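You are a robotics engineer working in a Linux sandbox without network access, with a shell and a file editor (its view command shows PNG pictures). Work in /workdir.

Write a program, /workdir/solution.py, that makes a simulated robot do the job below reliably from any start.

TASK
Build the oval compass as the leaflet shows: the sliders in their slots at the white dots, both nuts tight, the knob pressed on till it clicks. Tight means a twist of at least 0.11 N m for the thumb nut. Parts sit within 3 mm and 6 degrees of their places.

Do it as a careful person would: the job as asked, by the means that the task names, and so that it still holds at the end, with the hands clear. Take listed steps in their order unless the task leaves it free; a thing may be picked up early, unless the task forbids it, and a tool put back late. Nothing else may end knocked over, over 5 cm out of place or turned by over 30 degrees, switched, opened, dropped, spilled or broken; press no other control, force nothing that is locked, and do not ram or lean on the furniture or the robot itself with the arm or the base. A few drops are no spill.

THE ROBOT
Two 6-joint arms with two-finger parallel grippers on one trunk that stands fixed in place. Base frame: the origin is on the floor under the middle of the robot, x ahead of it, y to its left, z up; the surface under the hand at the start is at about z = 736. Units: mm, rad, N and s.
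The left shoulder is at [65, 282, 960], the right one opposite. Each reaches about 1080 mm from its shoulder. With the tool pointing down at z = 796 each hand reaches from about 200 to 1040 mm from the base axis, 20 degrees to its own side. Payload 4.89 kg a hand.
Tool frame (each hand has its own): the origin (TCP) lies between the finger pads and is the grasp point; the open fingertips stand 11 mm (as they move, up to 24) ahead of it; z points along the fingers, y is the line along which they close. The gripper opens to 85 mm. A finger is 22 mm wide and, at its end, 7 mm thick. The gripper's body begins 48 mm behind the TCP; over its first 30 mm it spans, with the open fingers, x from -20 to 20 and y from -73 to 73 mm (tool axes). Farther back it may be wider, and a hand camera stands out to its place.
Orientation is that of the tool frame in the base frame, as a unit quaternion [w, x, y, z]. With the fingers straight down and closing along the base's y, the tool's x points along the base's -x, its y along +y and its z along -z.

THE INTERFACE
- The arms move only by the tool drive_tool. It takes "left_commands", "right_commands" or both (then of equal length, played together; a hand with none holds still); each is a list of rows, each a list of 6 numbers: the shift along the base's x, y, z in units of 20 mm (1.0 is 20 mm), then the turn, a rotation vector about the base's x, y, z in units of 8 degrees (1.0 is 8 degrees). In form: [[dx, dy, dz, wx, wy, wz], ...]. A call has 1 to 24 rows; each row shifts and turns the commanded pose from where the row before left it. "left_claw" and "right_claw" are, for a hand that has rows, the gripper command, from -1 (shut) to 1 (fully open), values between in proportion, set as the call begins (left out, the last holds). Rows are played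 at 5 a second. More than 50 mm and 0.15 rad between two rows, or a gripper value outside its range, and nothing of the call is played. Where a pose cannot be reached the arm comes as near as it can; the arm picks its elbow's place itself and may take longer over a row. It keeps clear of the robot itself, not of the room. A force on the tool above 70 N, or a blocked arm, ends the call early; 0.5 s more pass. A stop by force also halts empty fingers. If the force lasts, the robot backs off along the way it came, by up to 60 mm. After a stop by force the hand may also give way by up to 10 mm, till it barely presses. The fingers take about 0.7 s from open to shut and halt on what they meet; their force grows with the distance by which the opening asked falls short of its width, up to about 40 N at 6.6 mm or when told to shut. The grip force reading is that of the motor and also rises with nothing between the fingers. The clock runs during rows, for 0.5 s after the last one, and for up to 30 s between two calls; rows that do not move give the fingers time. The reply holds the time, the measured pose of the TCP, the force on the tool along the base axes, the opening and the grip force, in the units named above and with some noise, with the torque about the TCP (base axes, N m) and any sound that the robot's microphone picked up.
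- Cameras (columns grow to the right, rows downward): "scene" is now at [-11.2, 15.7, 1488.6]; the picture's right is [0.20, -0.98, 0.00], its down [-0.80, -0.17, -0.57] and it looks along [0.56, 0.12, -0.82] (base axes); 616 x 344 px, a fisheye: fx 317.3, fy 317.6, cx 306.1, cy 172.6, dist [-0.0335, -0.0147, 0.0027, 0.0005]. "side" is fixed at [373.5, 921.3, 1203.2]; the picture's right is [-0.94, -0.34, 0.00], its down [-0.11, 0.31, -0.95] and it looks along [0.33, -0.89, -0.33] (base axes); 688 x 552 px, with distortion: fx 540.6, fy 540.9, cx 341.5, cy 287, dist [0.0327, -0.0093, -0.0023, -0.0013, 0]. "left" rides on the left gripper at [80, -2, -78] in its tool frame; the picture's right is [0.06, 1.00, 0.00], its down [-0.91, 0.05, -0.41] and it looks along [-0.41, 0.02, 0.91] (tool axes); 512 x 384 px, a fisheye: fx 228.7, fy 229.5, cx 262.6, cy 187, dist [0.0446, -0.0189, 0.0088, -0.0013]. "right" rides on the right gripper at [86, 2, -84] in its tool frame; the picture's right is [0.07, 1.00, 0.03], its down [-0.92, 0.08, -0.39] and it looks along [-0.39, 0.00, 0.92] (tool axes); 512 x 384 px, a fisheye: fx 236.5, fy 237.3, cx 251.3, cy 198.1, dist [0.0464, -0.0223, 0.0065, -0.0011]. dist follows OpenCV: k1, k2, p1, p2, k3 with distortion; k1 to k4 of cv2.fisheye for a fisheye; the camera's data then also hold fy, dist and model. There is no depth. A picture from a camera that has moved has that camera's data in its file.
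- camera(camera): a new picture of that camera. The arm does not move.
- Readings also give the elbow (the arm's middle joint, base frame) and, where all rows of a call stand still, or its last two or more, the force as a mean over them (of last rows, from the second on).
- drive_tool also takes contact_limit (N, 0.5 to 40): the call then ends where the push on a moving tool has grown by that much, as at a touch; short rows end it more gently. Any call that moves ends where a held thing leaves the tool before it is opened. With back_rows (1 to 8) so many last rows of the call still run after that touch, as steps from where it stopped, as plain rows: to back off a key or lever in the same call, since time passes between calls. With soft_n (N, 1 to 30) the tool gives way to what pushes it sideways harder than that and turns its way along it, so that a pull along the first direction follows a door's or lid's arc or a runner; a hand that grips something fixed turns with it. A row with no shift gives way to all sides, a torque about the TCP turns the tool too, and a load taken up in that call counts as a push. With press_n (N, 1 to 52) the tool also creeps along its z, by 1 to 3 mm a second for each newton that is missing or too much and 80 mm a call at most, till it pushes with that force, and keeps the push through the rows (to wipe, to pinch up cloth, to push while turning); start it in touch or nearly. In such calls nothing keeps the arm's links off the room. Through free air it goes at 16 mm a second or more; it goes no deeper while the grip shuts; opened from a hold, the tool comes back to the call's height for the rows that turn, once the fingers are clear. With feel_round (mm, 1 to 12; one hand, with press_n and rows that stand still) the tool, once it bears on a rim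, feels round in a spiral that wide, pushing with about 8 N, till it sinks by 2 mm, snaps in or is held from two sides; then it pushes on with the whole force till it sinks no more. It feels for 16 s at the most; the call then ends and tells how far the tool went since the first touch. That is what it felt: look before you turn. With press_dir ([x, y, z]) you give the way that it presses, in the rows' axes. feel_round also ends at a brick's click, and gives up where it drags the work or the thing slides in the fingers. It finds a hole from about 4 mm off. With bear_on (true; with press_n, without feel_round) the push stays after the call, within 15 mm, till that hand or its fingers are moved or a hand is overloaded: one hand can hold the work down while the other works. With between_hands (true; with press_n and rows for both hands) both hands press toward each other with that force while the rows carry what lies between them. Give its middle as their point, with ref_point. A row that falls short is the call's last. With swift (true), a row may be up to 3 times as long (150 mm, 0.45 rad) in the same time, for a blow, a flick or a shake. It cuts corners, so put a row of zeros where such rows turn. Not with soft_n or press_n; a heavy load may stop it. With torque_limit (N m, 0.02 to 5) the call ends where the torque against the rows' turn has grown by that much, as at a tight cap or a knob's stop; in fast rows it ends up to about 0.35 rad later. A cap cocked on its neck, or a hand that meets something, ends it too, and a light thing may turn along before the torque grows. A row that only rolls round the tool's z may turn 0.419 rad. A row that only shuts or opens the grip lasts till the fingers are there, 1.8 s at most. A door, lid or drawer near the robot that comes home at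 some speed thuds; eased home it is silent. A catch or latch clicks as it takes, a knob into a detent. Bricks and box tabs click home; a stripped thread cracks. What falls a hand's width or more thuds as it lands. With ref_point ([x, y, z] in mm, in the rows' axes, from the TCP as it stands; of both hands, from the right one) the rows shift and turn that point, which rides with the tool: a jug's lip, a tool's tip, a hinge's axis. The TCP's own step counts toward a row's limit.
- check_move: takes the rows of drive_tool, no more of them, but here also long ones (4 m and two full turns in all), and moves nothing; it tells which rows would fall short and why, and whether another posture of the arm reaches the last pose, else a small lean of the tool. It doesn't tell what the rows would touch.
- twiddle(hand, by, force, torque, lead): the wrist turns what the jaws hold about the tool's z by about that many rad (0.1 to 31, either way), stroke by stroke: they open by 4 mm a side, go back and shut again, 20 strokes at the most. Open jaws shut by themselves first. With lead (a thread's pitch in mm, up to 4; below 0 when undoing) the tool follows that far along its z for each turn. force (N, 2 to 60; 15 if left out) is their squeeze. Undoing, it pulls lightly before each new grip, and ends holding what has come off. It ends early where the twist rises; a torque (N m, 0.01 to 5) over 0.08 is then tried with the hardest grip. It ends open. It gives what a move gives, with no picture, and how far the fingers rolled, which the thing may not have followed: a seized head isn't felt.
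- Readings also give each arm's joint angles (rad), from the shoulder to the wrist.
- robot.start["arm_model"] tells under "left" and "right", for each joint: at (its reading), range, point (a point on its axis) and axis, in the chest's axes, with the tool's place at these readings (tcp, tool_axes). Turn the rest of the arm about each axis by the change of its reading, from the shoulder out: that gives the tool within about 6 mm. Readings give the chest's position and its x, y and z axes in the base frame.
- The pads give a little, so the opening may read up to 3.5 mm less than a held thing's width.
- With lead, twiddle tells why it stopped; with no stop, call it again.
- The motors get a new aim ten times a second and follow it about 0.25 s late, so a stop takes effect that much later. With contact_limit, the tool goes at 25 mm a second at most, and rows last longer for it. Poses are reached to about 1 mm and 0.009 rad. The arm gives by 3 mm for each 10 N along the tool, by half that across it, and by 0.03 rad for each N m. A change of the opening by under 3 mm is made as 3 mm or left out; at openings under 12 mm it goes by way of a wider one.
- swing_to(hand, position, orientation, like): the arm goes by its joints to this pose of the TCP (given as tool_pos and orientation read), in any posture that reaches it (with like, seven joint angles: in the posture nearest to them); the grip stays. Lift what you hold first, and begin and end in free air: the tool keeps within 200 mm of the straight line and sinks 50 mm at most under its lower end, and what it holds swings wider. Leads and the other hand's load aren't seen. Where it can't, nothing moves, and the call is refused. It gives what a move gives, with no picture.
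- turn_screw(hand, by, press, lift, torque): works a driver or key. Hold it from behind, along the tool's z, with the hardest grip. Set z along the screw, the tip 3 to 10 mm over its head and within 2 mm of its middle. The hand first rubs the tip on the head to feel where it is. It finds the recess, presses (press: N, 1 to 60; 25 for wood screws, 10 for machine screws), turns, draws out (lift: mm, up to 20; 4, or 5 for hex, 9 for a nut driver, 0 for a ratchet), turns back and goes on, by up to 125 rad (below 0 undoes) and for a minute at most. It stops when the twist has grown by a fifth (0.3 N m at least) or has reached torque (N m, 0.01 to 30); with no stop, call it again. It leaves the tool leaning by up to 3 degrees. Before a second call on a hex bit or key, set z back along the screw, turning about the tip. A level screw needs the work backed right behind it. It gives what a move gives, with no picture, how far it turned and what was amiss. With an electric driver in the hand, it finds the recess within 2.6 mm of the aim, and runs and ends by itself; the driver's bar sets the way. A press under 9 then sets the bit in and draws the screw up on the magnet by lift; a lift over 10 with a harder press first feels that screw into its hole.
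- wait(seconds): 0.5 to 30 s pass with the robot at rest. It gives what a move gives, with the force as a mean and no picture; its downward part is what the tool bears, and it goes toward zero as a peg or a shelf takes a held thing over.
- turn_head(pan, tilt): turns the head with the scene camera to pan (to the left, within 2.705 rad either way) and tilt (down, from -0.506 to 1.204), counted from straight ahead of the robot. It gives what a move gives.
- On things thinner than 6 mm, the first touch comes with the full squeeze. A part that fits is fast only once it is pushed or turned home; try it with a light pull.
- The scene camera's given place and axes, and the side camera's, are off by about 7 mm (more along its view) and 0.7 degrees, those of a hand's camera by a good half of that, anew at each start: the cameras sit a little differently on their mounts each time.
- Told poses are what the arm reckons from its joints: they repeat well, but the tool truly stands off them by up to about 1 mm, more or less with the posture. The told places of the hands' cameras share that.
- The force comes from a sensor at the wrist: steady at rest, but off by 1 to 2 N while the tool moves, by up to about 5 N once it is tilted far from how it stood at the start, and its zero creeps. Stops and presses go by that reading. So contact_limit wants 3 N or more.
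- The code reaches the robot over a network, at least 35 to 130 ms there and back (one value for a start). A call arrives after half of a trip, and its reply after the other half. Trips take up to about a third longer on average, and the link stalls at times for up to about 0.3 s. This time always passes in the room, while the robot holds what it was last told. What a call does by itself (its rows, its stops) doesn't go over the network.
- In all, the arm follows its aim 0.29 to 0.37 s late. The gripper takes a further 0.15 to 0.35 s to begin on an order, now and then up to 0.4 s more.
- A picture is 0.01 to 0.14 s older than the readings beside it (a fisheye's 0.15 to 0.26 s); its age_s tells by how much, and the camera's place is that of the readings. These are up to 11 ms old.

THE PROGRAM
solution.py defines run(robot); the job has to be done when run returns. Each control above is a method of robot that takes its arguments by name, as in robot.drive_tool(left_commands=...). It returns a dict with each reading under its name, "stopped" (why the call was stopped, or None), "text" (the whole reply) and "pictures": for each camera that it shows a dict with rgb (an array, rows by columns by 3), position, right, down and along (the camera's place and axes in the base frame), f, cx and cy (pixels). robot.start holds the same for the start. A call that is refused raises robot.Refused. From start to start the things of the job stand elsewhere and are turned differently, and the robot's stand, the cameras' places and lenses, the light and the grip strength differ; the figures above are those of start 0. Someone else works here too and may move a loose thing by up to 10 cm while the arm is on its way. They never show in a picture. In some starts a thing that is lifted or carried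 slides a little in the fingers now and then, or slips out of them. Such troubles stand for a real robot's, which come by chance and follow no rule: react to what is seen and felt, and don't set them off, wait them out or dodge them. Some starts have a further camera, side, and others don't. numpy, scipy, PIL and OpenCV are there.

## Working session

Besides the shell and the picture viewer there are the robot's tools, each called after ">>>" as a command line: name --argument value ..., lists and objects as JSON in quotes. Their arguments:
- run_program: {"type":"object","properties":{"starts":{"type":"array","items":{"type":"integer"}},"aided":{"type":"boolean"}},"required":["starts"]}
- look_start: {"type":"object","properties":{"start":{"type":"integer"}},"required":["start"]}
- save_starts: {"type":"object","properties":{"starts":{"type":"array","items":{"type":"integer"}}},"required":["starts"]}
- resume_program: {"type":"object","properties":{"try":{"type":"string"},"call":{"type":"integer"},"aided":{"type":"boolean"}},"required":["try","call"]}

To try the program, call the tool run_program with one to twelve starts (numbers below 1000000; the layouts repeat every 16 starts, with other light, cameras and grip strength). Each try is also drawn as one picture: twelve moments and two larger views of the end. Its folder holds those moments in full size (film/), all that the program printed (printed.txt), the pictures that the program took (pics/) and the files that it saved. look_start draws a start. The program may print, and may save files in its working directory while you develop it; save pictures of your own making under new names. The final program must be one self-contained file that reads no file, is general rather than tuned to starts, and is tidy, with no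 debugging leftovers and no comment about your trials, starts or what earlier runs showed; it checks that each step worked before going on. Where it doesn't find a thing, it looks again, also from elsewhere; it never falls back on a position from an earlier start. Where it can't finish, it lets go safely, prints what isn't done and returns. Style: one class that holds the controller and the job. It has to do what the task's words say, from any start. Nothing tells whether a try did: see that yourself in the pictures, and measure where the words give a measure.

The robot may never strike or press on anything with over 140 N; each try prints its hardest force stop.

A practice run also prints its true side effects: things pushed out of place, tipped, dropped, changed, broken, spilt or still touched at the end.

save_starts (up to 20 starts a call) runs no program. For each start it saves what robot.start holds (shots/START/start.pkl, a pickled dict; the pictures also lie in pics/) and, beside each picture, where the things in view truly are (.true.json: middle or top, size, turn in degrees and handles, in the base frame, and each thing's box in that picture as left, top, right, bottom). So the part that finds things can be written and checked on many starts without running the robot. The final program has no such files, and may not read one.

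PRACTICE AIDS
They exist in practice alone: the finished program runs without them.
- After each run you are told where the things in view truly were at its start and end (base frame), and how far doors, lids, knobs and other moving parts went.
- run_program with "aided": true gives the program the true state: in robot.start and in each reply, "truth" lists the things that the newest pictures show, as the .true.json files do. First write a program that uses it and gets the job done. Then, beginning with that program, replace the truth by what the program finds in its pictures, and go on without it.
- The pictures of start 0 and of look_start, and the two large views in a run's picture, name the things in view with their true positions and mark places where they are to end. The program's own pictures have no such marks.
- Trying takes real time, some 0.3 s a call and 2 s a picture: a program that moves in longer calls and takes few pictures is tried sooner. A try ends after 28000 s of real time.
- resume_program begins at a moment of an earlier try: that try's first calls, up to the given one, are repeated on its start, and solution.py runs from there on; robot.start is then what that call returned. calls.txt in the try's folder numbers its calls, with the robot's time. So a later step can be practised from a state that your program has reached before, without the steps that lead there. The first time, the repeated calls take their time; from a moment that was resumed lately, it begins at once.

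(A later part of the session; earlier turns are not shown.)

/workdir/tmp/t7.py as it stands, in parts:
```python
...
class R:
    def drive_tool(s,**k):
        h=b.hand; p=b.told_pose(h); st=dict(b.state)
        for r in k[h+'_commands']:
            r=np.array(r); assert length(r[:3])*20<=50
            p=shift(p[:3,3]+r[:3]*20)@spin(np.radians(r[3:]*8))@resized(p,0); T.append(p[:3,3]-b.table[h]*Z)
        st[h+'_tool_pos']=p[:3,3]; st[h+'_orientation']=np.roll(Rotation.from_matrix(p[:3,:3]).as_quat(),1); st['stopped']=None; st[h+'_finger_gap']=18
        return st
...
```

>>> run_program --starts '[300,301,302,303,304,305,306,307,308,309,310,311]'

```text
start 300: the program ran to its end; ended at 891 s after 411 calls; force stops 0; side effects: none; picture: runs/036_start300/film.png
truly, at the start (base frame, mm): slotted disc middle [891.0, 87.0, 740.0], turned -39.0 degrees; stud slider middle [674.0, 38.0, 746.0], turned -86.0 degrees; stud slider middle [789.0, -214.0, 746.0], turned -49.0 degrees; drawing arm middle [830.0, 21.0, 752.0], turned -117.0 degrees; collared pencil middle [874.0, -156.0, 786.0], turned -89.0 degrees; thumb nut middle [634.0, -53.0, 739.0], turned -54.0 degrees; thumb nut middle [867.0, -262.0, 739.0], turned 83.0 degrees; guide knob middle [687.0, -54.0, 741.0], turned 55.0 degrees; set case middle [710.0, -479.0, 736.0], turned -85.0 degrees; set case middle [718.0, -581.0, 736.0], turned -95.0 degrees; stem cap middle [662.0, 398.0, 758.0], turned -46.0 degrees; arm rest middle [775.0, 314.0, 740.0], turned -98.0 degrees; stem cap middle [637.0, 424.0, 758.0], turned -46.0 degrees; stem cap middle [694.0, 429.0, 758.0], turned -46.0 degrees; stem cap middle [612.0, 450.0, 758.0], turned -46.0 degrees; pencil holder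 middle [874.0, -156.0, 750.0], turned -89.0 degrees
truly, at the end (base frame, mm): slotted disc middle [600.0, 182.0, 740.0], turned -60.0 degrees; stud slider middle [563.0, 161.0, 755.0], turned -149.0 degrees; stud slider middle [615.0, 156.0, 754.0], turned 117.0 degrees; drawing arm middle [638.0, 154.0, 757.0], turned -6.0 degrees; collared pencil middle [713.0, 145.0, 771.0], turned -56.0 degrees; thumb nut middle [563.0, 161.0, 763.0], turned -178.0 degrees; thumb nut middle [615.0, 156.0, 762.0], turned -58.0 degrees; guide knob middle [656.0, 152.0, 767.0], turned 174.0 degrees; stem cap middle [612.0, 450.0, 758.0], turned -46.0 degrees; stem cap middle [644.0, 481.0, 758.0], turned -46.0 degrees; stem cap middle [637.0, 424.0, 758.0], turned -46.0 degrees; stem cap middle [669.0, 455.0, 758.0], turned -46.0 degrees; peg block middle [653.0, 439.0, 743.0], turned -46.0 degrees; stem cap middle [662.0, 398.0, 758.0], turned -46.0 degrees; stem cap middle [694.0, 429.0, 758.0], turned -46.0 degrees; set case middle [710.0, -479.0, 736.0], turned -85.0 degrees
The compass is built.
views 74 real 708 cpu 24

start 301: the program ran to its end; ended at 1077 s after 481 calls; force stops 0; side effects: none; picture: runs/036_start301/film.png
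truly, at the start (base frame, mm): slotted disc middle [762.0, 190.0, 753.0], turned -39.0 degrees; stud slider middle [601.0, 20.0, 760.0], turned -4.0 degrees; stud slider middle [761.0, -82.0, 760.0], turned -89.0 degrees; drawing arm middle [847.0, 231.0, 765.0], turned -2.0 degrees; collared pencil middle [881.0, -13.0, 800.0], turned -83.0 degrees; thumb nut middle [953.0, 149.0, 752.0], turned -89.0 degrees; thumb nut middle [800.0, -133.0, 752.0], turned -13.0 degrees; guide knob middle [782.0, 33.0, 754.0], turned -4.0 degrees; set case middle [811.0, -345.0, 750.0], turned -91.0 degrees; set case middle [792.0, -455.0, 750.0], turned -82.0 degrees; stem cap middle [716.0, 512.0, 772.0], turned -61.0 degrees; stem cap middle [699.0, 544.0, 772.0], turned -61.0 degrees; pencil holder middle [881.0, -13.0, 763.0], turned -83.0 degrees; stem cap middle [755.0, 533.0, 772.0], turned -61.0 degrees; stem cap middle [682.0, 575.0, 772.0], turned -61.0 degrees; stem cap middle [738.0, 565.0, 772.0], turned -61.0 degrees
truly, at the end (base frame, mm): slotted disc middle [630.0, 124.0, 753.0], turned -38.0 degrees; stud slider middle [605.0, 91.0, 768.0], turned 52.0 degrees; stud slider middle [655.0, 105.0, 768.0], turned 140.0 degrees; drawing arm middle [678.0, 110.0, 770.0], turned 14.0 degrees; collared pencil middle [751.0, 128.0, 784.0], turned -93.0 degrees; thumb nut middle [605.0, 91.0, 776.0], turned -5.0 degrees; thumb nut middle [655.0, 105.0, 776.0], turned 114.0 degrees; guide knob middle [695.0, 114.0, 780.0], turned -65.0 degrees; stem cap middle [682.0, 575.0, 772.0], turned -61.0 degrees; stem cap middle [699.0, 544.0, 772.0], turned -61.0 degrees; stem cap middle [716.0, 512.0, 772.0], turned -61.0 degrees; peg block middle [718.0, 554.0, 757.0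], turned -61.0 degrees; stem cap middle [738.0, 565.0, 772.0], turned -61.0 degrees; stem cap middle [755.0, 533.0, 772.0], turned -61.0 degrees; set case middle [792.0, -455.0, 750.0], turned -82.0 degrees
arm: the jaws did not close on the arm
arm: the arm left the fingers
arm: the arm left the fingers
The compass is built.
views 97 real 823 cpu 33

start 302: the program ran to its end; ended at 747 s after 349 calls; force stops 0; side effects: none; picture: runs/036_start302/film.png
truly, at the start (base frame, mm): slotted disc middle [583.0, 25.0, 754.0], turned -14.0 degrees; stud slider middle [664.0, -72.0, 760.0], turned 120.0 degrees; stud slider middle [718.0, -104.0, 760.0], turned 63.0 degrees; drawing arm middle [877.0, -11.0, 754.0], turned -1.0 degrees; collared pencil middle [915.0, -150.0, 798.0], turned -62.0 degrees; thumb nut middle [789.0, -125.0, 753.0], turned 100.0 degrees; thumb nut middle [633.0, -127.0, 753.0], turned 60.0 degrees; guide knob middle [735.0, 24.0, 758.0], turned -68.0 degrees; stem cap middle [677.0, 450.0, 773.0], turned -125.0 degrees; stem cap middle [713.0, 425.0, 773.0], turned -125.0 degrees; arm rest middle [803.0, 227.0, 755.0], turned -108.0 degrees; set case middle [654.0, -465.0, 751.0], turned -100.0 degrees; stem cap middle [697.0, 480.0, 773.0], turned -125.0 degrees; stem cap middle [733.0, 454.0, 773.0], turned -125.0 degrees; peg block middle [715.0, 467.0, 758.0], turned -125.0 degrees; stem cap middle [718.0, 509.0, 773.0], turned -125.0 degrees
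truly, at the end (base frame, mm): slotted disc middle [584.0, 24.0, 754.0], turned -13.0 degrees; stud slider middle [575.0, -15.0, 768.0], turned -103.0 degrees; stud slider middle [612.0, 18.0, 768.0], turned -13.0 degrees; drawing arm middle [630.0, 33.0, 770.0], turned 40.0 degrees; collared pencil middle [685.0, 80.0, 784.0], turned -34.0 degrees; thumb nut middle [612.0, 18.0, 775.0], turned -118.0 degrees; thumb nut middle [575.0, -15.0, 775.0], turned -165.0 degrees; guide knob middle [644.0, 44.0, 780.0], turned -65.0 degrees; set case middle [649.0, -576.0, 751.0], turned -85.0 degrees; set case middle [654.0, -465.0, 751.0], turned -100.0 degrees; stem cap middle [713.0, 425.0, 773.0], turned -125.0 degrees; peg block middle [715.0, 467.0, 758.0], turned -125.0 degrees
The compass is built.
views 67 real 619 cpu 22

start 303: the program ran to its end; ended at 860 s after 384 calls; force stops 0; side effects: none; picture: runs/036_start303/film.png
truly, at the start (base frame, mm): slotted disc middle [785.0, -10.0, 746.0], turned -29.0 degrees; stud slider middle [643.0, -165.0, 751.0], turned 97.0 degrees; stud slider middle [670.0, -97.0, 751.0], turned 126.0 degrees; drawing arm middle [679.0, 205.0, 758.0], turned 116.0 degrees; collared pencil middle [910.0, -200.0, 788.0], turned -79.0 degrees; thumb nut middle [653.0, -43.0, 745.0], turned -26.0 degrees; thumb nut middle [626.0, 51.0, 745.0], turned -140.0 degrees; guide knob middle [738.0, -197.0, 746.0], turned -44.0 degrees; arm rest middle [704.0, 222.0, 747.0], turned -123.0 degrees; stem cap middle [655.0, 397.0, 765.0], turned -87.0 degrees; stem cap middle [611.0, 394.0, 765.0], turned -87.0 degrees; set case middle [652.0, -520.0, 743.0], turned -91.0 degrees; stem cap middle [653.0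, 432.0, 765.0], turned -87.0 degrees; stem cap middle [609.0, 430.0, 765.0], turned -87.0 degrees; peg block middle [631.0, 431.0, 750.0], turned -87.0 degrees; stem cap middle [651.0, 468.0, 765.0], turned -87.0 degrees
truly, at the end (base frame, mm): slotted disc middle [732.0, 24.0, 746.0], turned -61.0 degrees; stud slider middle [746.0, -1.0, 759.0], turned 116.0 degrees; stud slider middle [699.0, 5.0, 759.0], turned -151.0 degrees; drawing arm middle [766.0, -4.0, 761.0], turned -8.0 degrees; collared pencil middle [834.0, -12.0, 774.0], turned -66.0 degrees; thumb nut middle [699.0, 5.0, 766.0], turned -141.0 degrees; thumb nut middle [746.0, -1.0, 766.0], turned 142.0 degrees; guide knob middle [783.0, -6.0, 770.0], turned -178.0 degrees; stem cap middle [607.0, 466.0, 765.0], turned -87.0 degrees; stem cap middle [609.0, 430.0, 765.0], turned -87.0 degrees; stem cap middle [651.0, 468.0, 765.0], turned -87.0 degrees; stem cap middle [611.0, 394.0, 765.0], turned -87.0 degrees; stem cap middle [653.0, 432.0, 765.0], turned -87.0 degrees; set case middle [652.0, -520.0, 743.0], turned -91.0 degrees; peg block middle [631.0, 431.0, 750.0], turned -87.0 degrees; stem cap middle [655.0, 397.0, 765.0], turned -87.0 degrees
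The compass is built.
views 72 real 711 cpu 22

start 304: the program ran to its end; ended at 930 s after 429 calls; force stops 0; side effects: none; picture: runs/036_start304/film.png
truly, at the start (base frame, mm): slotted disc middle [915.0, 199.0, 744.0], turned -2.0 degrees; stud slider middle [778.0, 159.0, 751.0], turned -134.0 degrees; stud slider middle [506.0, 56.0, 751.0], turned 107.0 degrees; drawing arm middle [604.0, 100.0, 745.0], turned -100.0 degrees; collared pencil middle [904.0, 25.0, 792.0], turned -118.0 degrees; thumb nut middle [817.0, -25.0, 743.0], turned 115.0 degrees; thumb nut middle [631.0, -87.0, 743.0], turned -121.0 degrees; guide knob middle [686.0, 127.0, 745.0], turned -164.0 degrees; stem cap middle [719.0, 476.0, 762.0], turned -87.0 degrees; arm rest middle [786.0, 323.0, 744.0], turned -80.0 degrees; stem cap middle [763.0, 478.0, 762.0], turned -87.0 degrees; stem cap middle [717.0, 512.0, 762.0], turned -87.0 degrees; stem cap middle [761.0, 514.0, 762.0], turned -87.0 degrees; lead tube middle [853.0, 479.0, 778.0], turned -85.0 degrees; peg block middle [739.0, 513.0, 747.0], turned -87.0 degrees; stem cap middle [715.0, 548.0, 762.0], turned -87.0 degrees
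truly, at the end (base frame, mm): slotted disc middle [704.0, 45.0, 744.0], turned 60.0 degrees; stud slider middle [740.0, 25.0, 759.0], turned 151.0 degrees; stud slider middle [721.0, 74.0, 759.0], turned 57.0 degrees; drawing arm middle [710.0, 97.0, 762.0], turned 113.0 degrees; collared pencil middle [680.0, 168.0, 776.0], turned -128.0 degrees; thumb nut middle [740.0, 25.0, 768.0], turned -126.0 degrees; thumb nut middle [721.0, 74.0, 767.0], turned -2.0 degrees; guide knob middle [703.0, 114.0, 772.0], turned 101.0 degrees; stem cap middle [715.0, 548.0, 762.0], turned -87.0 degrees; stem cap middle [717.0, 512.0, 762.0], turned -87.0 degrees; stem cap middle [719.0, 476.0, 762.0], turned -87.0 degrees; set case middle [717.0, -488.0, 740.0], turned -89.0 degrees; peg block middle [739.0, 513.0, 747.0], turned -87.0 degrees; stem cap middle [759.0, 550.0, 762.0], turned -87.0 degrees; stem cap middle [761.0, 514.0, 762.0], turned -87.0 degrees; stem cap middle [763.0, 478.0, 762.0], turned -87.0 degrees
The compass is built.
views 76 real 723 cpu 26

start 305: the program ran to its end; ended at 880 s after 405 calls; force stops 0; side effects: none; picture: runs/036_start305/film.png
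truly, at the start (base frame, mm): slotted disc middle [811.0, 299.0, 745.0], turned 167.0 degrees; stud slider middle [670.0, 244.0, 751.0], turned 150.0 degrees; stud slider middle [674.0, -80.0, 751.0], turned 0.0 degrees; drawing arm middle [611.0, 103.0, 745.0], turned -84.0 degrees; collared pencil middle [931.0, 15.0, 791.0], turned -58.0 degrees; thumb nut middle [730.0, 70.0, 744.0], turned -17.0 degrees; thumb nut middle [898.0, 117.0, 744.0], turned 171.0 degrees; guide knob middle [787.0, 79.0, 746.0], turned -45.0 degrees; arm rest middle [683.0, 425.0, 745.0], turned -53.0 degrees; stem cap middle [622.0, 541.0, 763.0], turned -84.0 degrees; stem cap middle [666.0, 545.0, 763.0], turned -84.0 degrees; stem cap middle [618.0, 576.0, 763.0], turned -84.0 degrees; stem cap middle [662.0, 581.0, 763.0], turned -84.0 degrees; peg block middle [640.0, 579.0, 748.0], turned -84.0 degrees; lead tube middle [798.0, 561.0, 776.0], turned -42.0 degrees; lead tube middle [764.0, 591.0, 776.0], turned -42.0 degrees
truly, at the end (base frame, mm): slotted disc middle [632.0, 152.0, 745.0], turned 172.0 degrees; stud slider middle [637.0, 193.0, 759.0], turned -98.0 degrees; stud slider middle [602.0, 156.0, 759.0], turned -9.0 degrees; drawing arm middle [585.0, 140.0, 762.0], turned -134.0 degrees; collared pencil middle [532.0, 86.0, 776.0], turned -89.0 degrees; thumb nut middle [602.0, 156.0, 767.0], turned 173.0 degrees; thumb nut middle [637.0, 193.0, 767.0], turned 9.0 degrees; guide knob middle [572.0, 127.0, 772.0], turned 86.0 degrees; stem cap middle [666.0, 545.0, 763.0], turned -84.0 degrees; peg block middle [640.0, 579.0, 748.0], turned -84.0 degrees; arm rest middle [683.0, 425.0, 745.0], turned -53.0 degrees; lead tube middle [764.0, 591.0, 776.0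], turned -42.0 degrees; set case middle [725.0, -433.0, 741.0], turned -90.0 degrees; lead tube middle [798.0, 561.0, 776.0], turned -42.0 degrees; set case middle [702.0, -337.0, 741.0], turned -87.0 degrees; lead tube middle [793.0, 623.0, 776.0], turned -42.0 degrees
The compass is built.
views 76 real 688 cpu 25

start 306: the program ran to its end; ended at 603 s after 297 calls; force stops 0; side effects: none; picture: runs/036_start306/film.png
truly, at the start (base frame, mm): slotted disc middle [912.0, 114.0, 755.0], turned -94.0 degrees; stud slider middle [769.0, -45.0, 761.0], turned 61.0 degrees; stud slider middle [711.0, -157.0, 761.0], turned 137.0 degrees; drawing arm middle [662.0, 82.0, 755.0], turned -150.0 degrees; collared pencil middle [1048.0, -105.0, 802.0], turned -90.0 degrees; thumb nut middle [807.0, -86.0, 754.0], turned 167.0 degrees; thumb nut middle [902.0, -179.0, 754.0], turned -63.0 degrees; guide knob middle [788.0, 30.0, 756.0], turned 55.0 degrees; set case middle [726.0, -456.0, 751.0], turned -100.0 degrees; arm rest middle [849.0, 299.0, 756.0], turned -83.0 degrees; stem cap middle [790.0, 419.0, 773.0], turned -56.0 degrees; stem cap middle [770.0, 449.0, 773.0], turned -56.0 degrees; stem cap middle [750.0, 479.0, 773.0], turned -56.0 degrees; stem cap middle [827.0, 444.0, 773.0], turned -56.0 degrees; peg block middle [788.0, 461.0, 758.0], turned -56.0 degrees; set case middle [740.0, -563.0, 751.0], turned -93.0 degrees
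truly, at the end (base frame, mm): slotted disc middle [677.0, 208.0, 737.0], turned -93.0 degrees; stud slider middle [769.0, -45.0, 761.0], turned 61.0 degrees; stud slider middle [711.0, -157.0, 761.0], turned 137.0 degrees; drawing arm middle [605.0, -25.0, 755.0], turned 150.0 degrees; collared pencil middle [1048.0, -105.0, 802.0], turned -90.0 degrees; thumb nut middle [807.0, -86.0, 754.0], turned 167.0 degrees; thumb nut middle [902.0, -179.0, 754.0], turned -63.0 degrees; guide knob middle [788.0, 30.0, 756.0], turned 55.0 degrees; stem cap middle [750.0, 479.0, 773.0], turned -56.0 degrees; set case middle [726.0, -456.0, 751.0], turned -100.0 degrees; set case middle [740.0, -563.0, 751.0], turned -93.0 degrees; stem cap middle [770.0, 449.0, 773.0], turned -56.0 degrees; stem cap middle [787.0, 503.0, 773.0], turned -56.0 degrees; peg block middle [788.0, 461.0, 758.0], turned -56.0 degrees; stem cap middle [790.0, 419.0, 773.0], turned -56.0 degrees; stem cap middle [807.0, 473.0, 773.0], turned -56.0 degrees
disc: the compass does not look as it should
disc: the views of the disc's dots do not agree
disc: the views of the disc's dots do not agree
disc: the views of the disc's dots do not agree
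disc: the disc is not to be seen
disc: the views of the disc's dots do not agree
disc: the views of the disc's dots do not agree
disc: the views of the disc's dots do not agree
disc: the views of the disc's dots do not agree
disc: the disc is not to be seen
disc: the views of the disc's dots do not agree
disc: the views of the disc's dots do not agree
Not done: disc, first slider, second slider, arm, first nut, second nut, knob, pencil
views 121 real 835 cpu 19

start 307: the program ran to its end; ended at 2101 s after 994 calls; force stops 0; side effects: none; picture: runs/036_start307/film.png
truly, at the start (base frame, mm): slotted disc middle [802.0, 49.0, 755.0], turned -11.0 degrees; stud slider middle [557.0, -118.0, 761.0], turned 166.0 degrees; stud slider middle [733.0, -264.0, 761.0], turned 156.0 degrees; drawing arm middle [802.0, 256.0, 755.0], turned -27.0 degrees; collared pencil middle [916.0, -240.0, 798.0], turned -104.0 degrees; thumb nut middle [834.0, -201.0, 754.0], turned 91.0 degrees; thumb nut middle [710.0, -307.0, 754.0], turned -65.0 degrees; guide knob middle [576.0, -285.0, 756.0], turned -22.0 degrees; set case middle [677.0, -559.0, 752.0], turned -105.0 degrees; arm rest middle [841.0, 175.0, 757.0], turned -107.0 degrees; stem cap middle [723.0, 363.0, 774.0], turned -74.0 degrees; set case middle [678.0, -662.0, 752.0], turned -92.0 degrees; stem cap middle [714.0, 397.0, 774.0], turned -74.0 degrees; stem cap middle [766.0, 375.0, 774.0], turned -74.0 degrees; peg block middle [735.0, 403.0, 759.0], turned -74.0 degrees; stem cap middle [756.0, 409.0, 774.0], turned -74.0 degrees
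truly, at the end (base frame, mm): slotted disc middle [705.0, 2.0, 755.0], turned -13.0 degrees; stud slider middle [696.0, -36.0, 769.0], turned -103.0 degrees; stud slider middle [734.0, -5.0, 769.0], turned 166.0 degrees; drawing arm middle [750.0, 10.0, 771.0], turned 41.0 degrees; collared pencil middle [599.0, -143.0, 754.0], turned -33.0 degrees; thumb nut middle [696.0, -36.0, 776.0], turned -21.0 degrees; thumb nut middle [734.0, -5.0, 776.0], turned -149.0 degrees; guide knob middle [762.0, 21.0, 780.0], turned -173.0 degrees; set case middle [677.0, -559.0, 752.0], turned -105.0 degrees; stem cap middle [704.0, 432.0, 774.0], turned -74.0 degrees; set case middle [678.0, -662.0, 752.0], turned -92.0 degrees; stem cap middle [714.0, 397.0, 774.0], turned -74.0 degrees; stem cap middle [746.0, 444.0, 774.0], turned -74.0 degrees; stem cap middle [723.0, 363.0, 774.0], turned -74.0 degrees; peg block middle [735.0, 403.0, 759.0], turned -74.0 degrees; stem cap middle [756.0, 409.0, 774.0], turned -74.0 degrees
second nut: the jaws did not close on the nut
pencil: the pencil left the fingers
pencil: the pencil left the fingers
pencil: the pencil does not come to stand where it can be taken
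pencil: the pencil left the fingers
pencil: the pencil left the fingers
pencil: the pencil does not come to stand where it can be taken
pencil: the pencil does not come to stand where it can be taken
pencil: the pencil does not come to stand where it can be taken
pencil: the pencil does not come to stand where it can be taken
pencil: the pencil left the fingers
pencil: the pencil does not come to stand where it can be taken
pencil: the pencil does not come to stand where it can be taken
Not done: pencil
views 182 real 1411 cpu 55

start 308: the program ran to its end; ended at 982 s after 444 calls; force stops 0; side effects: none; picture: runs/036_start308/film.png
truly, at the start (base frame, mm): slotted disc middle [929.0, 183.0, 746.0], turned -69.0 degrees; stud slider middle [893.0, 20.0, 752.0], turned 40.0 degrees; stud slider middle [849.0, -106.0, 752.0], turned 139.0 degrees; drawing arm middle [738.0, 336.0, 753.0], turned -74.0 degrees; collared pencil middle [1024.0, -67.0, 787.0], turned -5.0 degrees; thumb nut middle [797.0, 109.0, 745.0], turned -39.0 degrees; thumb nut middle [827.0, 16.0, 745.0], turned -56.0 degrees; guide knob middle [886.0, -51.0, 747.0], turned 83.0 degrees; arm rest middle [793.0, 417.0, 747.0], turned -62.0 degrees; stem cap middle [799.0, 613.0, 765.0], turned -31.0 degrees; stem cap middle [830.0, 595.0, 765.0], turned -31.0 degrees; stem cap middle [768.0, 631.0, 765.0], turned -31.0 degrees; lead tube middle [958.0, 496.0, 777.0], turned -149.0 degrees; lead tube middle [936.0, 532.0, 777.0], turned -149.0 degrees
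truly, at the end (base frame, mm): slotted disc middle [677.0, 97.0, 746.0], turned -74.0 degrees; stud slider middle [641.0, 86.0, 759.0], turned 16.0 degrees; stud slider middle [685.0, 70.0, 759.0], turned -74.0 degrees; drawing arm middle [705.0, 63.0, 761.0], turned -20.0 degrees; collared pencil middle [768.0, 39.0, 774.0], turned 2.0 degrees; thumb nut middle [641.0, 86.0, 766.0], turned -144.0 degrees; thumb nut middle [685.0, 70.0, 766.0], turned -145.0 degrees; guide knob middle [720.0, 57.0, 770.0], turned 141.0 degrees; set case middle [808.0, -470.0, 743.0], turned -90.0 degrees; arm rest middle [793.0, 417.0, 747.0], turned -62.0 degrees
The compass is built.
views 82 real 743 cpu 28

start 309: the program ran to its end; ended at 884 s after 390 calls; force stops 0; side effects: none; picture: runs/036_start309/film.png
truly, at the start (base frame, mm): slotted disc middle [708.0, 170.0, 747.0], turned 75.0 degrees; stud slider middle [675.0, -106.0, 754.0], turned 128.0 degrees; stud slider middle [536.0, -68.0, 754.0], turned -170.0 degrees; drawing arm middle [892.0, 179.0, 748.0], turned -90.0 degrees; collared pencil middle [844.0, -90.0, 791.0], turned -107.0 degrees; thumb nut middle [852.0, 47.0, 746.0], turned 0.0 degrees; thumb nut middle [708.0, -32.0, 746.0], turned -162.0 degrees; guide knob middle [865.0, -1.0, 748.0], turned 77.0 degrees; set case middle [698.0, -433.0, 745.0], turned -70.0 degrees; case lid middle [907.0, -406.0, 747.0], turned -76.0 degrees; set case middle [729.0, -533.0, 745.0], turned -84.0 degrees; pencil holder middle [844.0, -90.0, 757.0], turned -107.0 degrees; stem cap middle [626.0, 458.0, 767.0], turned -40.0 degrees; stem cap middle [598.0, 481.0, 767.0], turned -40.0 degrees; arm rest middle [744.0, 351.0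, 748.0], turned -101.0 degrees; stem cap middle [571.0, 505.0, 767.0], turned -40.0 degrees
truly, at the end (base frame, mm): slotted disc middle [656.0, 126.0, 747.0], turned 74.0 degrees; stud slider middle [694.0, 115.0, 761.0], turned 163.0 degrees; stud slider middle [664.0, 154.0, 761.0], turned -109.0 degrees; drawing arm middle [651.0, 172.0, 764.0], turned 127.0 degrees; collared pencil middle [608.0, 228.0, 777.0], turned -68.0 degrees; thumb nut middle [694.0, 115.0, 769.0], turned 7.0 degrees; thumb nut middle [664.0, 154.0, 769.0], turned 177.0 degrees; guide knob middle [641.0, 186.0, 773.0], turned 41.0 degrees; stem cap middle [571.0, 505.0, 767.0], turned -40.0 degrees; stem cap middle [599.0, 538.0, 767.0], turned -40.0 degrees; stem cap middle [598.0, 481.0, 767.0], turned -40.0 degrees; stem cap middle [627.0, 515.0, 767.0], turned -40.0 degrees; stem cap middle [626.0, 458.0, 767.0], turned -40.0 degrees; peg block middle [612.0, 498.0, 752.0], turned -40.0 degrees; stem cap middle [654.0, 492.0, 767.0], turned -40.0 degrees; set case middle [698.0, -433.0, 745.0], turned -70.0 degrees
The compass is built.
views 73 real 708 cpu 23

start 310: the program ran to its end; ended at 889 s after 398 calls; force stops 0; side effects: none; picture: runs/036_start310/film.png
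truly, at the start (base frame, mm): slotted disc middle [811.0, 50.0, 755.0], turned -11.0 degrees; stud slider middle [571.0, -112.0, 761.0], turned 165.0 degrees; stud slider middle [629.0, -62.0, 761.0], turned -48.0 degrees; drawing arm middle [856.0, 54.0, 772.0], turned 7.0 degrees; collared pencil middle [866.0, -135.0, 803.0], turned -109.0 degrees; thumb nut middle [688.0, -79.0, 754.0], turned 180.0 degrees; thumb nut middle [711.0, -137.0, 754.0], turned 169.0 degrees; guide knob middle [700.0, 4.0, 756.0], turned -11.0 degrees; set case middle [680.0, -486.0, 751.0], turned -89.0 degrees; arm rest middle [777.0, 290.0, 755.0], turned -109.0 degrees; stem cap middle [642.0, 441.0, 773.0], turned -97.0 degrees; stem cap middle [598.0, 446.0, 773.0], turned -97.0 degrees; pencil holder middle [866.0, -135.0, 765.0], turned -109.0 degrees; stem cap middle [646.0, 476.0, 773.0], turned -97.0 degrees; stem cap middle [603.0, 482.0, 773.0], turned -97.0 degrees; peg block middle [624.0, 479.0, 758.0], turned -97.0 degrees
truly, at the end (base frame, mm): slotted disc middle [622.0, 52.0, 755.0], turned -1.0 degrees; stud slider middle [654.0, 52.0, 770.0], turned 177.0 degrees; stud slider middle [622.0, 10.0, 770.0], turned 89.0 degrees; drawing arm middle [668.0, 71.0, 773.0], turned 52.0 degrees; collared pencil middle [716.0, 132.0, 787.0], turned -83.0 degrees; thumb nut middle [622.0, 10.0, 778.0], turned 87.0 degrees; thumb nut middle [654.0, 52.0, 778.0], turned 69.0 degrees; guide knob middle [680.0, 86.0, 783.0], turned 25.0 degrees; stem cap middle [607.0, 518.0, 773.0], turned -97.0 degrees; stem cap middle [603.0, 482.0, 773.0], turned -97.0 degrees; stem cap middle [598.0, 446.0, 773.0], turned -97.0 degrees; peg block middle [624.0, 479.0, 758.0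], turned -97.0 degrees; stem cap middle [642.0, 441.0, 773.0], turned -97.0 degrees; set case middle [682.0, -573.0, 751.0], turned -89.0 degrees; set case middle [680.0, -486.0, 751.0], turned -89.0 degrees; display stand middle [743.0, 721.0, 799.0], turned -79.0 degrees
The compass is built.
views 73 real 701 cpu 25

start 311: the program ran to its end; ended at 1078 s after 484 calls; force stops 0; side effects: none; picture: runs/036_start311/film.png
truly, at the start (base frame, mm): slotted disc middle [881.0, -47.0, 748.0], turned 151.0 degrees; stud slider middle [840.0, -321.0, 755.0], turned -75.0 degrees; stud slider middle [661.0, -180.0, 755.0], turned -137.0 degrees; drawing arm middle [771.0, 12.0, 758.0], turned 152.0 degrees; collared pencil middle [949.0, -315.0, 794.0], turned -83.0 degrees; thumb nut middle [836.0, -230.0, 747.0], turned -112.0 degrees; thumb nut middle [1005.0, -148.0, 747.0], turned 57.0 degrees; guide knob middle [888.0, -315.0, 749.0], turned -86.0 degrees; stem cap middle [835.0, 284.0, 767.0], turned -114.0 degrees; stem cap middle [849.0, 317.0, 767.0], turned -114.0 degrees; stem cap middle [875.0, 267.0, 767.0], turned -114.0 degrees; arm rest middle [884.0, 100.0, 749.0], turned -116.0 degrees; peg block middle [869.0, 308.0, 752.0], turned -114.0 degrees; stem cap middle [890.0, 300.0, 767.0], turned -114.0 degrees; stem cap middle [864.0, 350.0, 767.0], turned -114.0 degrees
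truly, at the end (base frame, mm): slotted disc middle [733.0, -25.0, 748.0], turned 159.0 degrees; stud slider middle [703.0, -14.0, 763.0], turned -22.0 degrees; stud slider middle [747.0, 13.0, 763.0], turned -112.0 degrees; drawing arm middle [684.0, -28.0, 765.0], turned -147.0 degrees; collared pencil middle [621.0, -68.0, 779.0], turned -147.0 degrees; thumb nut middle [703.0, -14.0, 771.0], turned 32.0 degrees; thumb nut middle [747.0, 13.0, 771.0], turned -144.0 degrees; guide knob middle [669.0, -37.0, 775.0], turned -23.0 degrees; set case middle [754.0, -603.0, 745.0], turned -89.0 degrees; set case middle [725.0, -702.0, 745.0], turned -81.0 degrees
first slider: the jaws did not close on the slider
arm: the arm left the fingers
pencil: the pencil left the fingers
pencil: the pencil left the fingers
The compass is built.
views 92 real 818 cpu 31
```

```bash
cd /workdir && cat tmp/lg; grep -n "slide_disc" runs/036_start306/log.txt | head; tmp/lg 036_start306 50 90 'fit \(' 220 | head -70
```

```text
#!/bin/bash
# lg run from to [exclude-regex] [width]
awk -v a=$2 -v b=$3 '$1+0>=a && $1+0<=b' /workdir/runs/$1/log.txt | grep -Ev "^ *[0-9]+ +[0-9]+ +(${4:-fit |snap|sight_part|align})" | sed -E 's/ +/ /g; s/stopped in row [0-9]+ \([a-z ]+\): //; s/the force on the tool changed by.*/TOUCH/; s/None \{.contact_limit.: 4\}/c4/; s/\[ /[/g; s/ \]/]/g' | cut -c1-${5:-170}
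69: 69   144   slide_disc () RAISED the compass does not look as it should
 50 105 snap v19 left <[957. 108.1 105.5] h168.9 t168.0>
 50 105 see_disc (v19) -> True disc <[912.4 114.5 0.] h-94.2 t0.0>
 50 105 choose_grip (disc, None, 6) -> (left, grip(lean 0 cost 0.0 direct False at [-33.2 0. 7.5])) 
 52 110 align (<[914.8 147.6 53.5] h175.8 t180.0>) -> None off 0.38
 53 112 drive 9 c4 <[914.6 147.5 31.3] h175.8 t179.6> F [-0.1, 0.5, 1.5] M 0.0 gap 59.1 
 53 112 probe (<[914.8 147.6 31.5] h175.8 t180.0>, 3.00) -> 0.32 
 54 115 drive 2 0 {} <[914.5 147.7 31.6] h175.5 t179.6> F [-0.5, 1.5, 1.7] M -0.19 gap 53.2 
 54 115 grasp (disc, grip(lean 0 cost 0.0 direct False at [-33.2 -0.3 7.6])) -> None 
 58 131 drive 62 None {'contact_limit': 8} <[633.1 183.4 33.8] h176.3 t179.7> F [0.9, 0.4, -0.1] M 0.06 gap 53.2 
 59 132 drive 5 c4 <[632.8 183.2 33.8] h176.1 t179.8> F [-2.1, 1.0, 3.2] M -0.15 gap 53.2 TOUCH
 59 132 probe (<[633.1 183.4 28.8] h176.3 t179.7>, 1.50) -> 5.01 
 63 138 snap v20 left <[695.4 134.5 81.7] h166.8 t180.0>
 63 138 see_disc (v20) -> False disc <[630.9 150. 2.3] h-93.9 t0.2>
 65 140 snap v21 left <[689.2 124.4 112.] h156.3 t179.8>
 65 140 see_disc (v21) -> False disc <[630.9 150. 2.3] h-93.9 t0.2>
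 67 142 snap v22 left <[687.3 126.6 142.4] h157.4 t179.8>
 67 142 see_disc (v22) -> False disc <[630.9 150. 2.3] h-93.9 t0.2>
 69 144 snap v23 left <[683. 125.6 171.4] h155.9 t179.9>
 69 144 see_disc (v23) -> False disc <[630.9 150. 2.3] h-93.9 t0.2>
 69 144 slide_disc () RAISED the compass does not look as it should
 69 144 lay_out_disc () RAISED the compass does not look as it should
 71 148 recover () -> None 
 71 148 best_work_place () -> <[630.9 150. 2.3] h-93.9 t0.2> 
 73 154 snap v24 left <[612.8 205.8 129.2] h-77.7 t160.0>
 75 157 snap v25 left <[722.7 187.4 80.5] h-105.9 t160.1>
 77 161 snap v26 left <[504.5 223.1 175.9] h-133.7 t160.0>
 79 165 snap v27 left <[746. 155.4 78.3] h-162.8 t160.0>
 81 169 snap v28 left <[644.9 119. 125.2] h168.1 t160.2>
 83 172 snap v29 left <[676.7 144.8 141.] h138.6 t160.1>
 85 176 snap v30 left <[691.1 66.6 92.8] h109.3 t160.2>
 87 180 snap v31 left <[482.1 188.4 162.3] h79.6 t160.3>
 89 184 snap v32 left <[677.4 46.6 92.3] h50.7 t160.3>
 89 184 calibrate (left) RAISED the views of the disc's dots do not agree
 89 184 lay_out_disc () RAISED the views of the disc's dots do not agree
```

View /workdir/runs/036_start306/film.png

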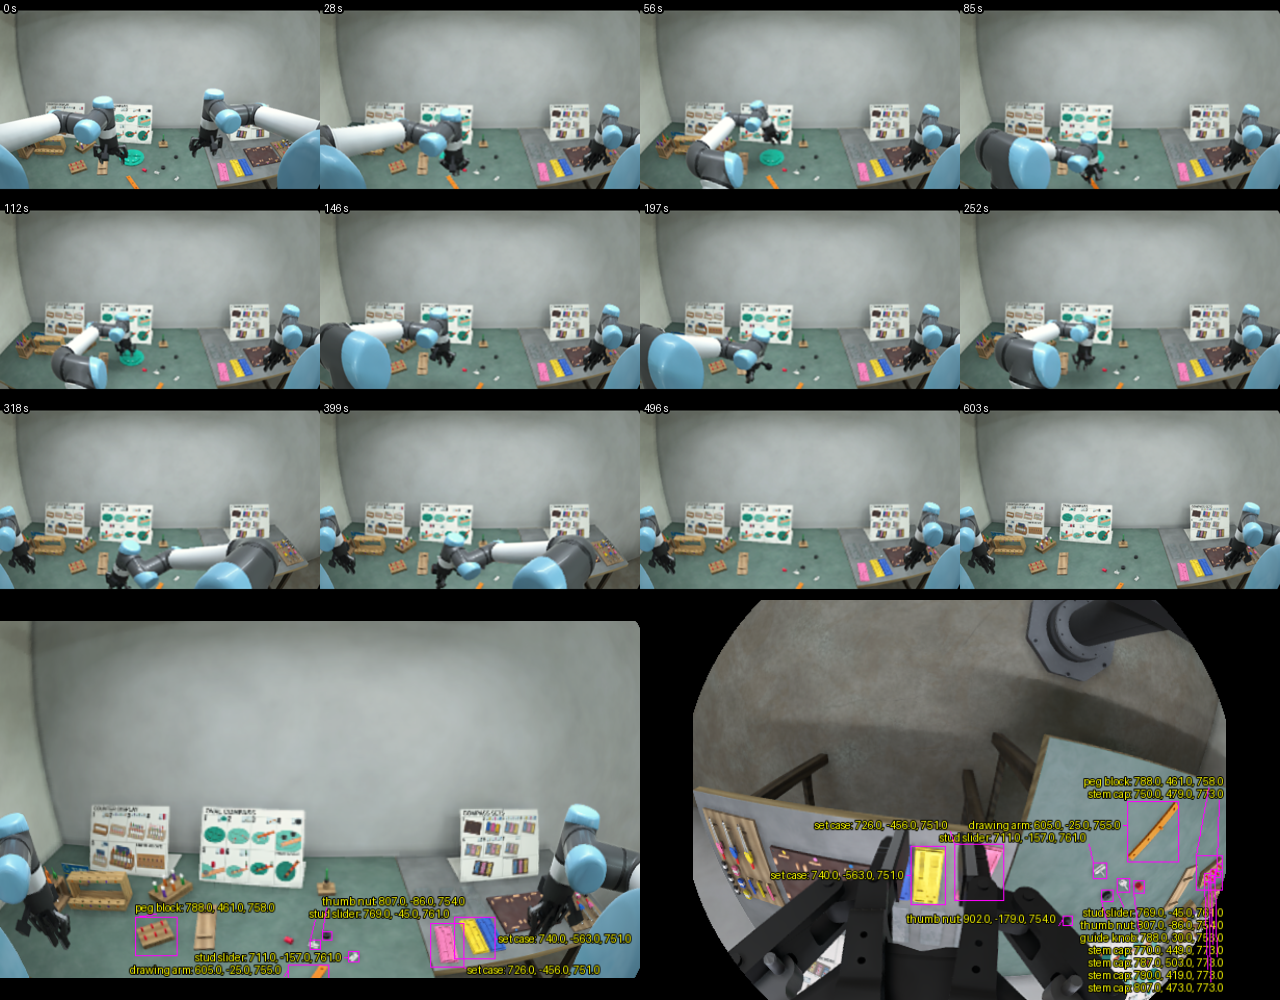

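```bash
cd /workdir && ls runs/036_start306 | head -20; ls runs/036_start306/pics | head -30 | tr '\n' ' '; ls runs/036_start306/film; sed -n 52,66p runs/036_start306/calls.txt | cut -c1-260; cat tmp/off.py
```

```text
calls.txt
film
film.png
log.txt
pics
printed.txt
solution.py
v000.pkl
v001.pkl
v002.pkl
v003.pkl
v004.pkl
v005.pkl
v006.pkl
v007.pkl
v008.pkl
v009.pkl
v010.pkl
v011.pkl
v012.pkl
000_left.json 000_left.png 000_right.json 000_right.png 000_scene.json 000_scene.png 000_side.json 000_side.png 004_right.json 004_right.png 007_right.json 007_right.png 009_right.json 009_right.png 012_right.json 012_right.png 016_left.json 016_left.png 018_left.json 018_left.png 021_left.json 021_left.png 023_left.json 023_left.png 026_left.json 026_left.png 028_left.json 028_left.png 031_left.json 031_left.png 00_0s.png
01_28s.png
02_56s.png
03_85s.png
04_112s.png
05_146s.png
06_197s.png
07_252s.png
08_318s.png
09_399s.png
10_496s.png
11_603s.png
52 109.9 s drive_tool
53 112.4 s drive_tool
54 114.8 s drive_tool
55 116.1 s drive_tool
56 121.7 s drive_tool
57 127.2 s drive_tool
58 130.7 s drive_tool
59 131.9 s drive_tool
60 133.4 s drive_tool
61 135.1 s drive_tool
62 137.7 s drive_tool
63 137.7 s camera
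64 140.1 s drive_tool
65 140.1 s camera
66 142.3 s drive_tool
exec(open('/workdir/tmp/dev.py').read())
import gzip
np.set_printoptions(suppress=True,linewidth=200)
def raw(run,n):
    d=pickle.load(gzip.open(glob.glob(f'/workdir/runs/{run}/v{n:03d}.pkl')[0]))
    d['pic']['rgb']=cv2.imdecode(d['pic']['rgb'],1); return d
def load(run,n,me=None):
    """builder as at view n (or as at view `me`) and the view"""
    d=raw(run,n); m=d['me'] if me is None else raw(run,me)['me']
    b=CompassBuilder.__new__(CompassBuilder); vars(b).update(m); b.heights=b.heights.astype(np.float32)
    if 'dots_used' in m:
        b.calibrated={h for h,n in m['dots_used'].items() if n}; b.work_place=b.disc.pose; b.retrying=b.clicked=False
        for p in b.parts: p.fast=getattr(p,'tight',False)
    b.state=d['state']; b.hand=d['hand']
    b.robot=SimpleNamespace(camera=lambda camera:{'pictures':{camera:d['pic']}})
    v=b.snap(); v.truth=d['truth']; v.call=d['call']; return b,v
def P(x): return f"<{x[:3,3].round(1)} h{heading(x[:3,0]):.1f} t{angle_between(x[:3,2],Z):.1f}>"
def classes(v):
    im=np.zeros(v.rgb.shape,np.uint8);im[v.clear]=110
    im[v.table]=PAL['table']; im[v.teal]=PAL['teal']; im[v.masks['pencil'][0]&v.clear]=PAL['green']
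    for k,c in(('nut','dark'),('slider','light'),('arm','warm')): im[v.masks[k][0]&v.clear]=PAL[c]
    return im
NAMES={'disc':'slotted disc','slider':'stud slider','arm':'drawing arm','nut':'thumb nut','knob':'guide knob','pencil':'collared pencil'}
def nviews(run): return len(glob.glob(f'/workdir/runs/{run}/v*.pkl'))
def crop(v,p,im=None,half=40,size=200,text=''):
    c=project(v,p); s=size/2/half
    o=cv2.warpAffine((v.rgb if im is None else im).astype(np.uint8),np.array([[s,0,size/2-s*c[0]],[0,s,size/2-s*c[1]]]),(size,size),flags=cv2.INTER_CUBIC)[::-1,::-1].copy()
    cv2.putText(o,text,(2,12),0,0.4,(255,255,0)); return o
def true(b,v,kind): return [(np.array(t['centre'])-b.table[v.hand]*Z,t) for t in v.truth if t['name']==NAMES[kind]]
```

```bash
cd /workdir && ls runs | tail -30 | tr '\n' ' '; grep -n "see_disc" runs/035_start213/log.txt | cut -c1-200 | head -24
```

```text
032_start202 033_start209 033_start210 033_start211 033_start212 033_start213 033_start214 033_start217 033_start218 034_start209 035_start209 035_start210 035_start211 035_start212 035_start213 035_start214 035_start217 035_start218 036_start300 036_start301 036_start302 036_start303 036_start304 036_start305 036_start306 036_start307 036_start308 036_start309 036_start310 036_start311 19: 36    70     see_disc (v16) -> True disc <[708.5 169.6   0. ] h75.3 t0.0> ERR [ 0.5 -0.4  0.8] true yaw 75.0 tilt 0
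33: 38    80    see_disc (v17) -> True disc <[708.5 169.7  -0. ] h75.4 t0.0> ERR [ 0.5 -0.3  0.8] true yaw 75.0 tilt 0
45: 52   109    see_disc (v18) -> True disc <[655.6 124.4  -0. ] h75.8 t0.0> ERR [ 0.6 -0.6  0.8] true yaw 76.0 tilt 0
58: 70   142    see_disc (v27) -> True disc <[655.5 124.6   0. ] h75.7 t0.0> ERR [ 0.5 -0.4  0.9] true yaw 76.0 tilt 0
71: 91   183    see_disc (v36) -> True disc <[655.6 124.4  -0. ] h75.8 t0.0> ERR [ 0.6 -0.6  1.1] true yaw 76.0 tilt 0
101:114   234   see_disc (v41) -> True disc <[655.6 124.4  -0. ] h75.8 t0.0> ERR [ 0.6 -0.6  1.1] true yaw 76.0 tilt 0
114:126   257   see_disc (v42) -> False disc <[655.6 124.4  -0. ] h75.8 t0.0> ERR [ 0.6 -2.6 17.1] true yaw 76.0 tilt 0
116:128   260   see_disc (v43) -> False disc <[655.6 124.4  -0. ] h75.8 t0.0> ERR [ 1.6 -2.6 17.1] true yaw 76.0 tilt 0
118:130   262   see_disc (v44) -> False disc <[655.6 124.4  -0. ] h75.8 t0.0> ERR [ 0.6 -3.6 18.1] true yaw 76.0 tilt 0
120:132   266   see_disc (v45) -> False disc <[655.6 124.4  -0. ] h75.8 t0.0> ERR [-0.4 -4.6 17.1] true yaw 76.0 tilt 0
124:136   272   see_disc (v46) -> False disc <[655.6 124.4  -0. ] h75.8 t0.0> ERR [ 0.6 -5.6 18.1] true yaw 76.0 tilt 0
126:138   275   see_disc (v47) -> False disc <[655.6 124.4  -0. ] h75.8 t0.0> ERR [ 0.6 -6.6 18.1] true yaw 76.0 tilt 0
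128:140   277   see_disc (v48) -> False disc <[655.6 124.4  -0. ] h75.8 t0.0> ERR [-0.4 -6.6 17.1] true yaw 76.0 tilt 0
131:142   280   see_disc (v49) -> True disc <[1087.   -51.6   -0. ] h75.8 t0.0> ERR [ 431.  -183.6   18.1] true yaw 77.0 tilt 0
135:146   288   see_disc (v50) -> False disc <[1087.   -51.6   -0. ] h75.8 t0.0> ERR [ 431.  -183.6   17.1] true yaw 77.0 tilt 0
137:148   292   see_disc (v51) -> False disc <[1087.   -51.6   -0. ] h75.8 t0.0> ERR [ 431.  -184.6   18.1] true yaw 77.0 tilt 0
140:150   296   see_disc (v52) -> False disc <[1085.  -100.2   -0. ] h75.8 t0.0> ERR [ 428.  -234.2   18.1] true yaw 77.0 tilt 0
142:152   299   see_disc (v53) -> False disc <[1085.  -100.2   -0. ] h75.8 t0.0> ERR [ 428.  -234.2   18.1] true yaw 77.0 tilt 0
156:177   353   see_disc (v62) -> False disc <[1085.  -100.2   -0. ] h75.8 t0.0> ERR [ 425.  -246.2   18.1] true yaw 78.0 tilt 0
159:179   358   see_disc (v63) -> False disc <[1097.1 -108.2    0. ] h75.8 t0.0> ERR [ 437.1 -256.2   18.1] true yaw 78.0 tilt 0
161:181   361   see_disc (v64) -> False disc <[1097.1 -108.2    0. ] h75.8 t0.0> ERR [ 436.1 -256.2   18.1] true yaw 78.0 tilt 0
163:183   363   see_disc (v65) -> False disc <[1097.1 -108.2    0. ] h75.8 t0.0> ERR [ 436.1 -257.2   18.1] true yaw 78.0 tilt 0
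167:187   371   see_disc (v66) -> False disc <[1097.1 -108.2    0. ] h75.8 t0.0> ERR [ 435.1 -257.2   18.1] true yaw 78.0 tilt 0
169:189   374   see_disc (v67) -> False disc <[1097.1 -108.2    0. ] h75.8 t0.0> ERR [ 435.1 -257.2   17.1] true yaw 78.0 tilt 0
```

```bash
cd /workdir && tmp/lg 035_start213 112 127 'fit \(' 220; cat > solution.py <<'EOF'
def run(robot):
    def show(tag, s):
        t = robot.camera(camera="left").get("truth") or []
        print(tag, s["time"], s["left_tool_pos"], s["left_ft_force"], s["left_moment"], s["left_finger_gap"], s.get("heard"), s["stopped"],
              [(x["centre"], x["tilt"]) for x in t if x["name"] == "slotted disc"])
    show("start", robot.start)
    Z = [0.0] * 6
    show("open", robot.drive_tool(left_commands=[Z] * 2, left_claw=(robot.start["left_finger_gap"] + 5.5) / 42.5 - 1))
    show("rise", robot.drive_tool(left_commands=[[0, 0, 0.5, 0, 0, 0]] * 3 + [Z] * 2))
EOF
```

```text
114 234 snap v41 right <[730.3 113.4 75.2] h165.6 t179.9>
114 234 see_disc (v41) -> True disc <[655.6 124.4 -0.] h75.8 t0.0> ERR [0.6 -0.6 1.1] true yaw 76.0 tilt 0
114 234 see_held (v41) -> None slider <[730.7 112.9 41.3] h164.4 t2.2> ERR [0.1 0. 1.5] true yaw 165.0 tilt 0
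118 242 align (<[724.5 107.4 53.5] h167.0 t177.9>) -> None off 0.56
119 245 drive 14 c4 <[725.5 107.9 42.2] h167.3 t177.7> F [0.8, 0.0, 0.2] M 0.0 gap 5.6 TOUCH
119 245 probe (<[724.5 107.4 35.7] h167.0 t177.9>, 1.50) -> 6.61 
119 245 insert (<[724.5 107.4 41.7] h167.0 t177.9>, 7.84) -> True 
121 248 drive 2 0 {} <[724.2 107.8 42.] h166.8 t177.7> F [0.4, 0.2, 0.1] M 0.01 gap 0.0 
122 251 drive 12 c4 <[695.3 115.1 42.] h166.8 t177.7> F [0.1, -0.1, 0.1] M 0.0 gap 0.0 
122 251 probe (<[694.3 115.4 42.] h166.8 t177.7>, 3.00) -> 1.07 
126 257 snap v42 right <[744.1 128.2 86.6] h-168.2 t179.9>
126 257 see_disc (v42) -> False disc <[655.6 124.4 -0.] h75.8 t0.0> ERR [0.6 -2.6 17.1] true yaw 76.0 tilt 0
```

>>> resume_program --try "036_start306" --call 59 --aided true

```text
start 306: the program ran to its end; ended at 135 s after 5 calls; force stops 0; side effects: none; picture: runs/037_start306/film.png
truly, at the start (base frame, mm): slotted disc middle [912.0, 114.0, 755.0], turned -94.0 degrees; stud slider middle [769.0, -45.0, 761.0], turned 61.0 degrees; stud slider middle [711.0, -157.0, 761.0], turned 137.0 degrees; drawing arm middle [662.0, 82.0, 755.0], turned -150.0 degrees; collared pencil middle [1048.0, -105.0, 802.0], turned -90.0 degrees; thumb nut middle [807.0, -86.0, 754.0], turned 167.0 degrees; thumb nut middle [902.0, -179.0, 754.0], turned -63.0 degrees; guide knob middle [788.0, 30.0, 756.0], turned 55.0 degrees; set case middle [726.0, -456.0, 751.0], turned -100.0 degrees; arm rest middle [849.0, 299.0, 756.0], turned -83.0 degrees; stem cap middle [790.0, 419.0, 773.0], turned -56.0 degrees; stem cap middle [770.0, 449.0, 773.0], turned -56.0 degrees; stem cap middle [750.0, 479.0, 773.0], turned -56.0 degrees; stem cap middle [827.0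, 444.0, 773.0], turned -56.0 degrees; peg block middle [788.0, 461.0, 758.0], turned -56.0 degrees; set case middle [740.0, -563.0, 751.0], turned -93.0 degrees
truly, at the end (base frame, mm): slotted disc middle [632.0, 150.0, 737.0], turned -94.0 degrees; stud slider middle [769.0, -45.0, 761.0], turned 61.0 degrees; stud slider middle [711.0, -157.0, 761.0], turned 137.0 degrees; drawing arm middle [605.0, -25.0, 755.0], turned 150.0 degrees; collared pencil middle [1048.0, -105.0, 802.0], turned -90.0 degrees; thumb nut middle [807.0, -86.0, 754.0], turned 167.0 degrees; thumb nut middle [902.0, -179.0, 754.0], turned -63.0 degrees; guide knob middle [788.0, 30.0, 756.0], turned 55.0 degrees; arm rest middle [849.0, 299.0, 756.0], turned -83.0 degrees; stem cap middle [790.0, 419.0, 773.0], turned -56.0 degrees; stem cap middle [770.0, 449.0, 773.0], turned -56.0 degrees; stem cap middle [750.0, 479.0, 773.0], turned -56.0 degrees; peg block middle [788.0, 461.0, 758.0], turned -56.0 degrees; stem cap middle [827.0, 444.0, 773.0], turned -56.0 degrees; stem cap middle [807.0, 473.0, 773.0], turned -56.0 degrees; stem cap middle [787.0, 503.0, 773.0], turned -56.0 degrees
start 131.9 [632.6, 183.2, 780.5] [-2.1, 1.0, 3.2] [-0.41, -0.22, -0.15] 53.2 None stopped in row 3 (left hand): the force on the tool changed by as much as was asked; the commanded pose now lies on the row's line, as far along as the tool got [([632.0, 151.0, 757.0], 2)]
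open 133.5 [632.6, 183.2, 780.3] [0.3, 0.7, 0.5] [-0.11, 0.04, -0.01] 58.5 None None [([632.0, 150.0, 752.0], 0)]
rise 135.2 [632.1, 183.3, 810.3] [0.6, 0.4, -0.3] [-0.05, 0.08, -0.02] 58.5 None None [([632.0, 150.0, 737.0], 0)]
```

```bash
cd /workdir && cat > solution.py <<'EOF'
def run(robot):
    def show(tag, s):
        t = robot.camera(camera="left").get("truth") or []
        print(tag, s["time"], s["left_tool_pos"], s["left_ft_force"], s["left_finger_gap"],
              [(x["centre"], x["tilt"]) for x in t if x["name"] == "slotted disc"])
    Z = [0.0] * 6
    op = (robot.start["left_finger_gap"] + 5.5) / 42.5 - 1
    show("down", robot.drive_tool(left_commands=[[0, 0, -0.075, 0, 0, 0]] * 2 + [Z] * 2))
    show("open", robot.drive_tool(left_commands=[Z] * 8, left_claw=op))
    for i in range(8):
        robot.drive_tool(left_commands=[Z] * 2, left_claw=-1)
        show("up", robot.drive_tool(left_commands=[[0, 0, 0.2, 0, 0, 0]] + [Z] * 2))
        show("drop", robot.drive_tool(left_commands=[Z] * 8, left_claw=op))
        robot.drive_tool(left_commands=[[0, 0, -0.2, 0, 0, 0]] + [Z] * 2)
EOF
```

```text
(no output)
```

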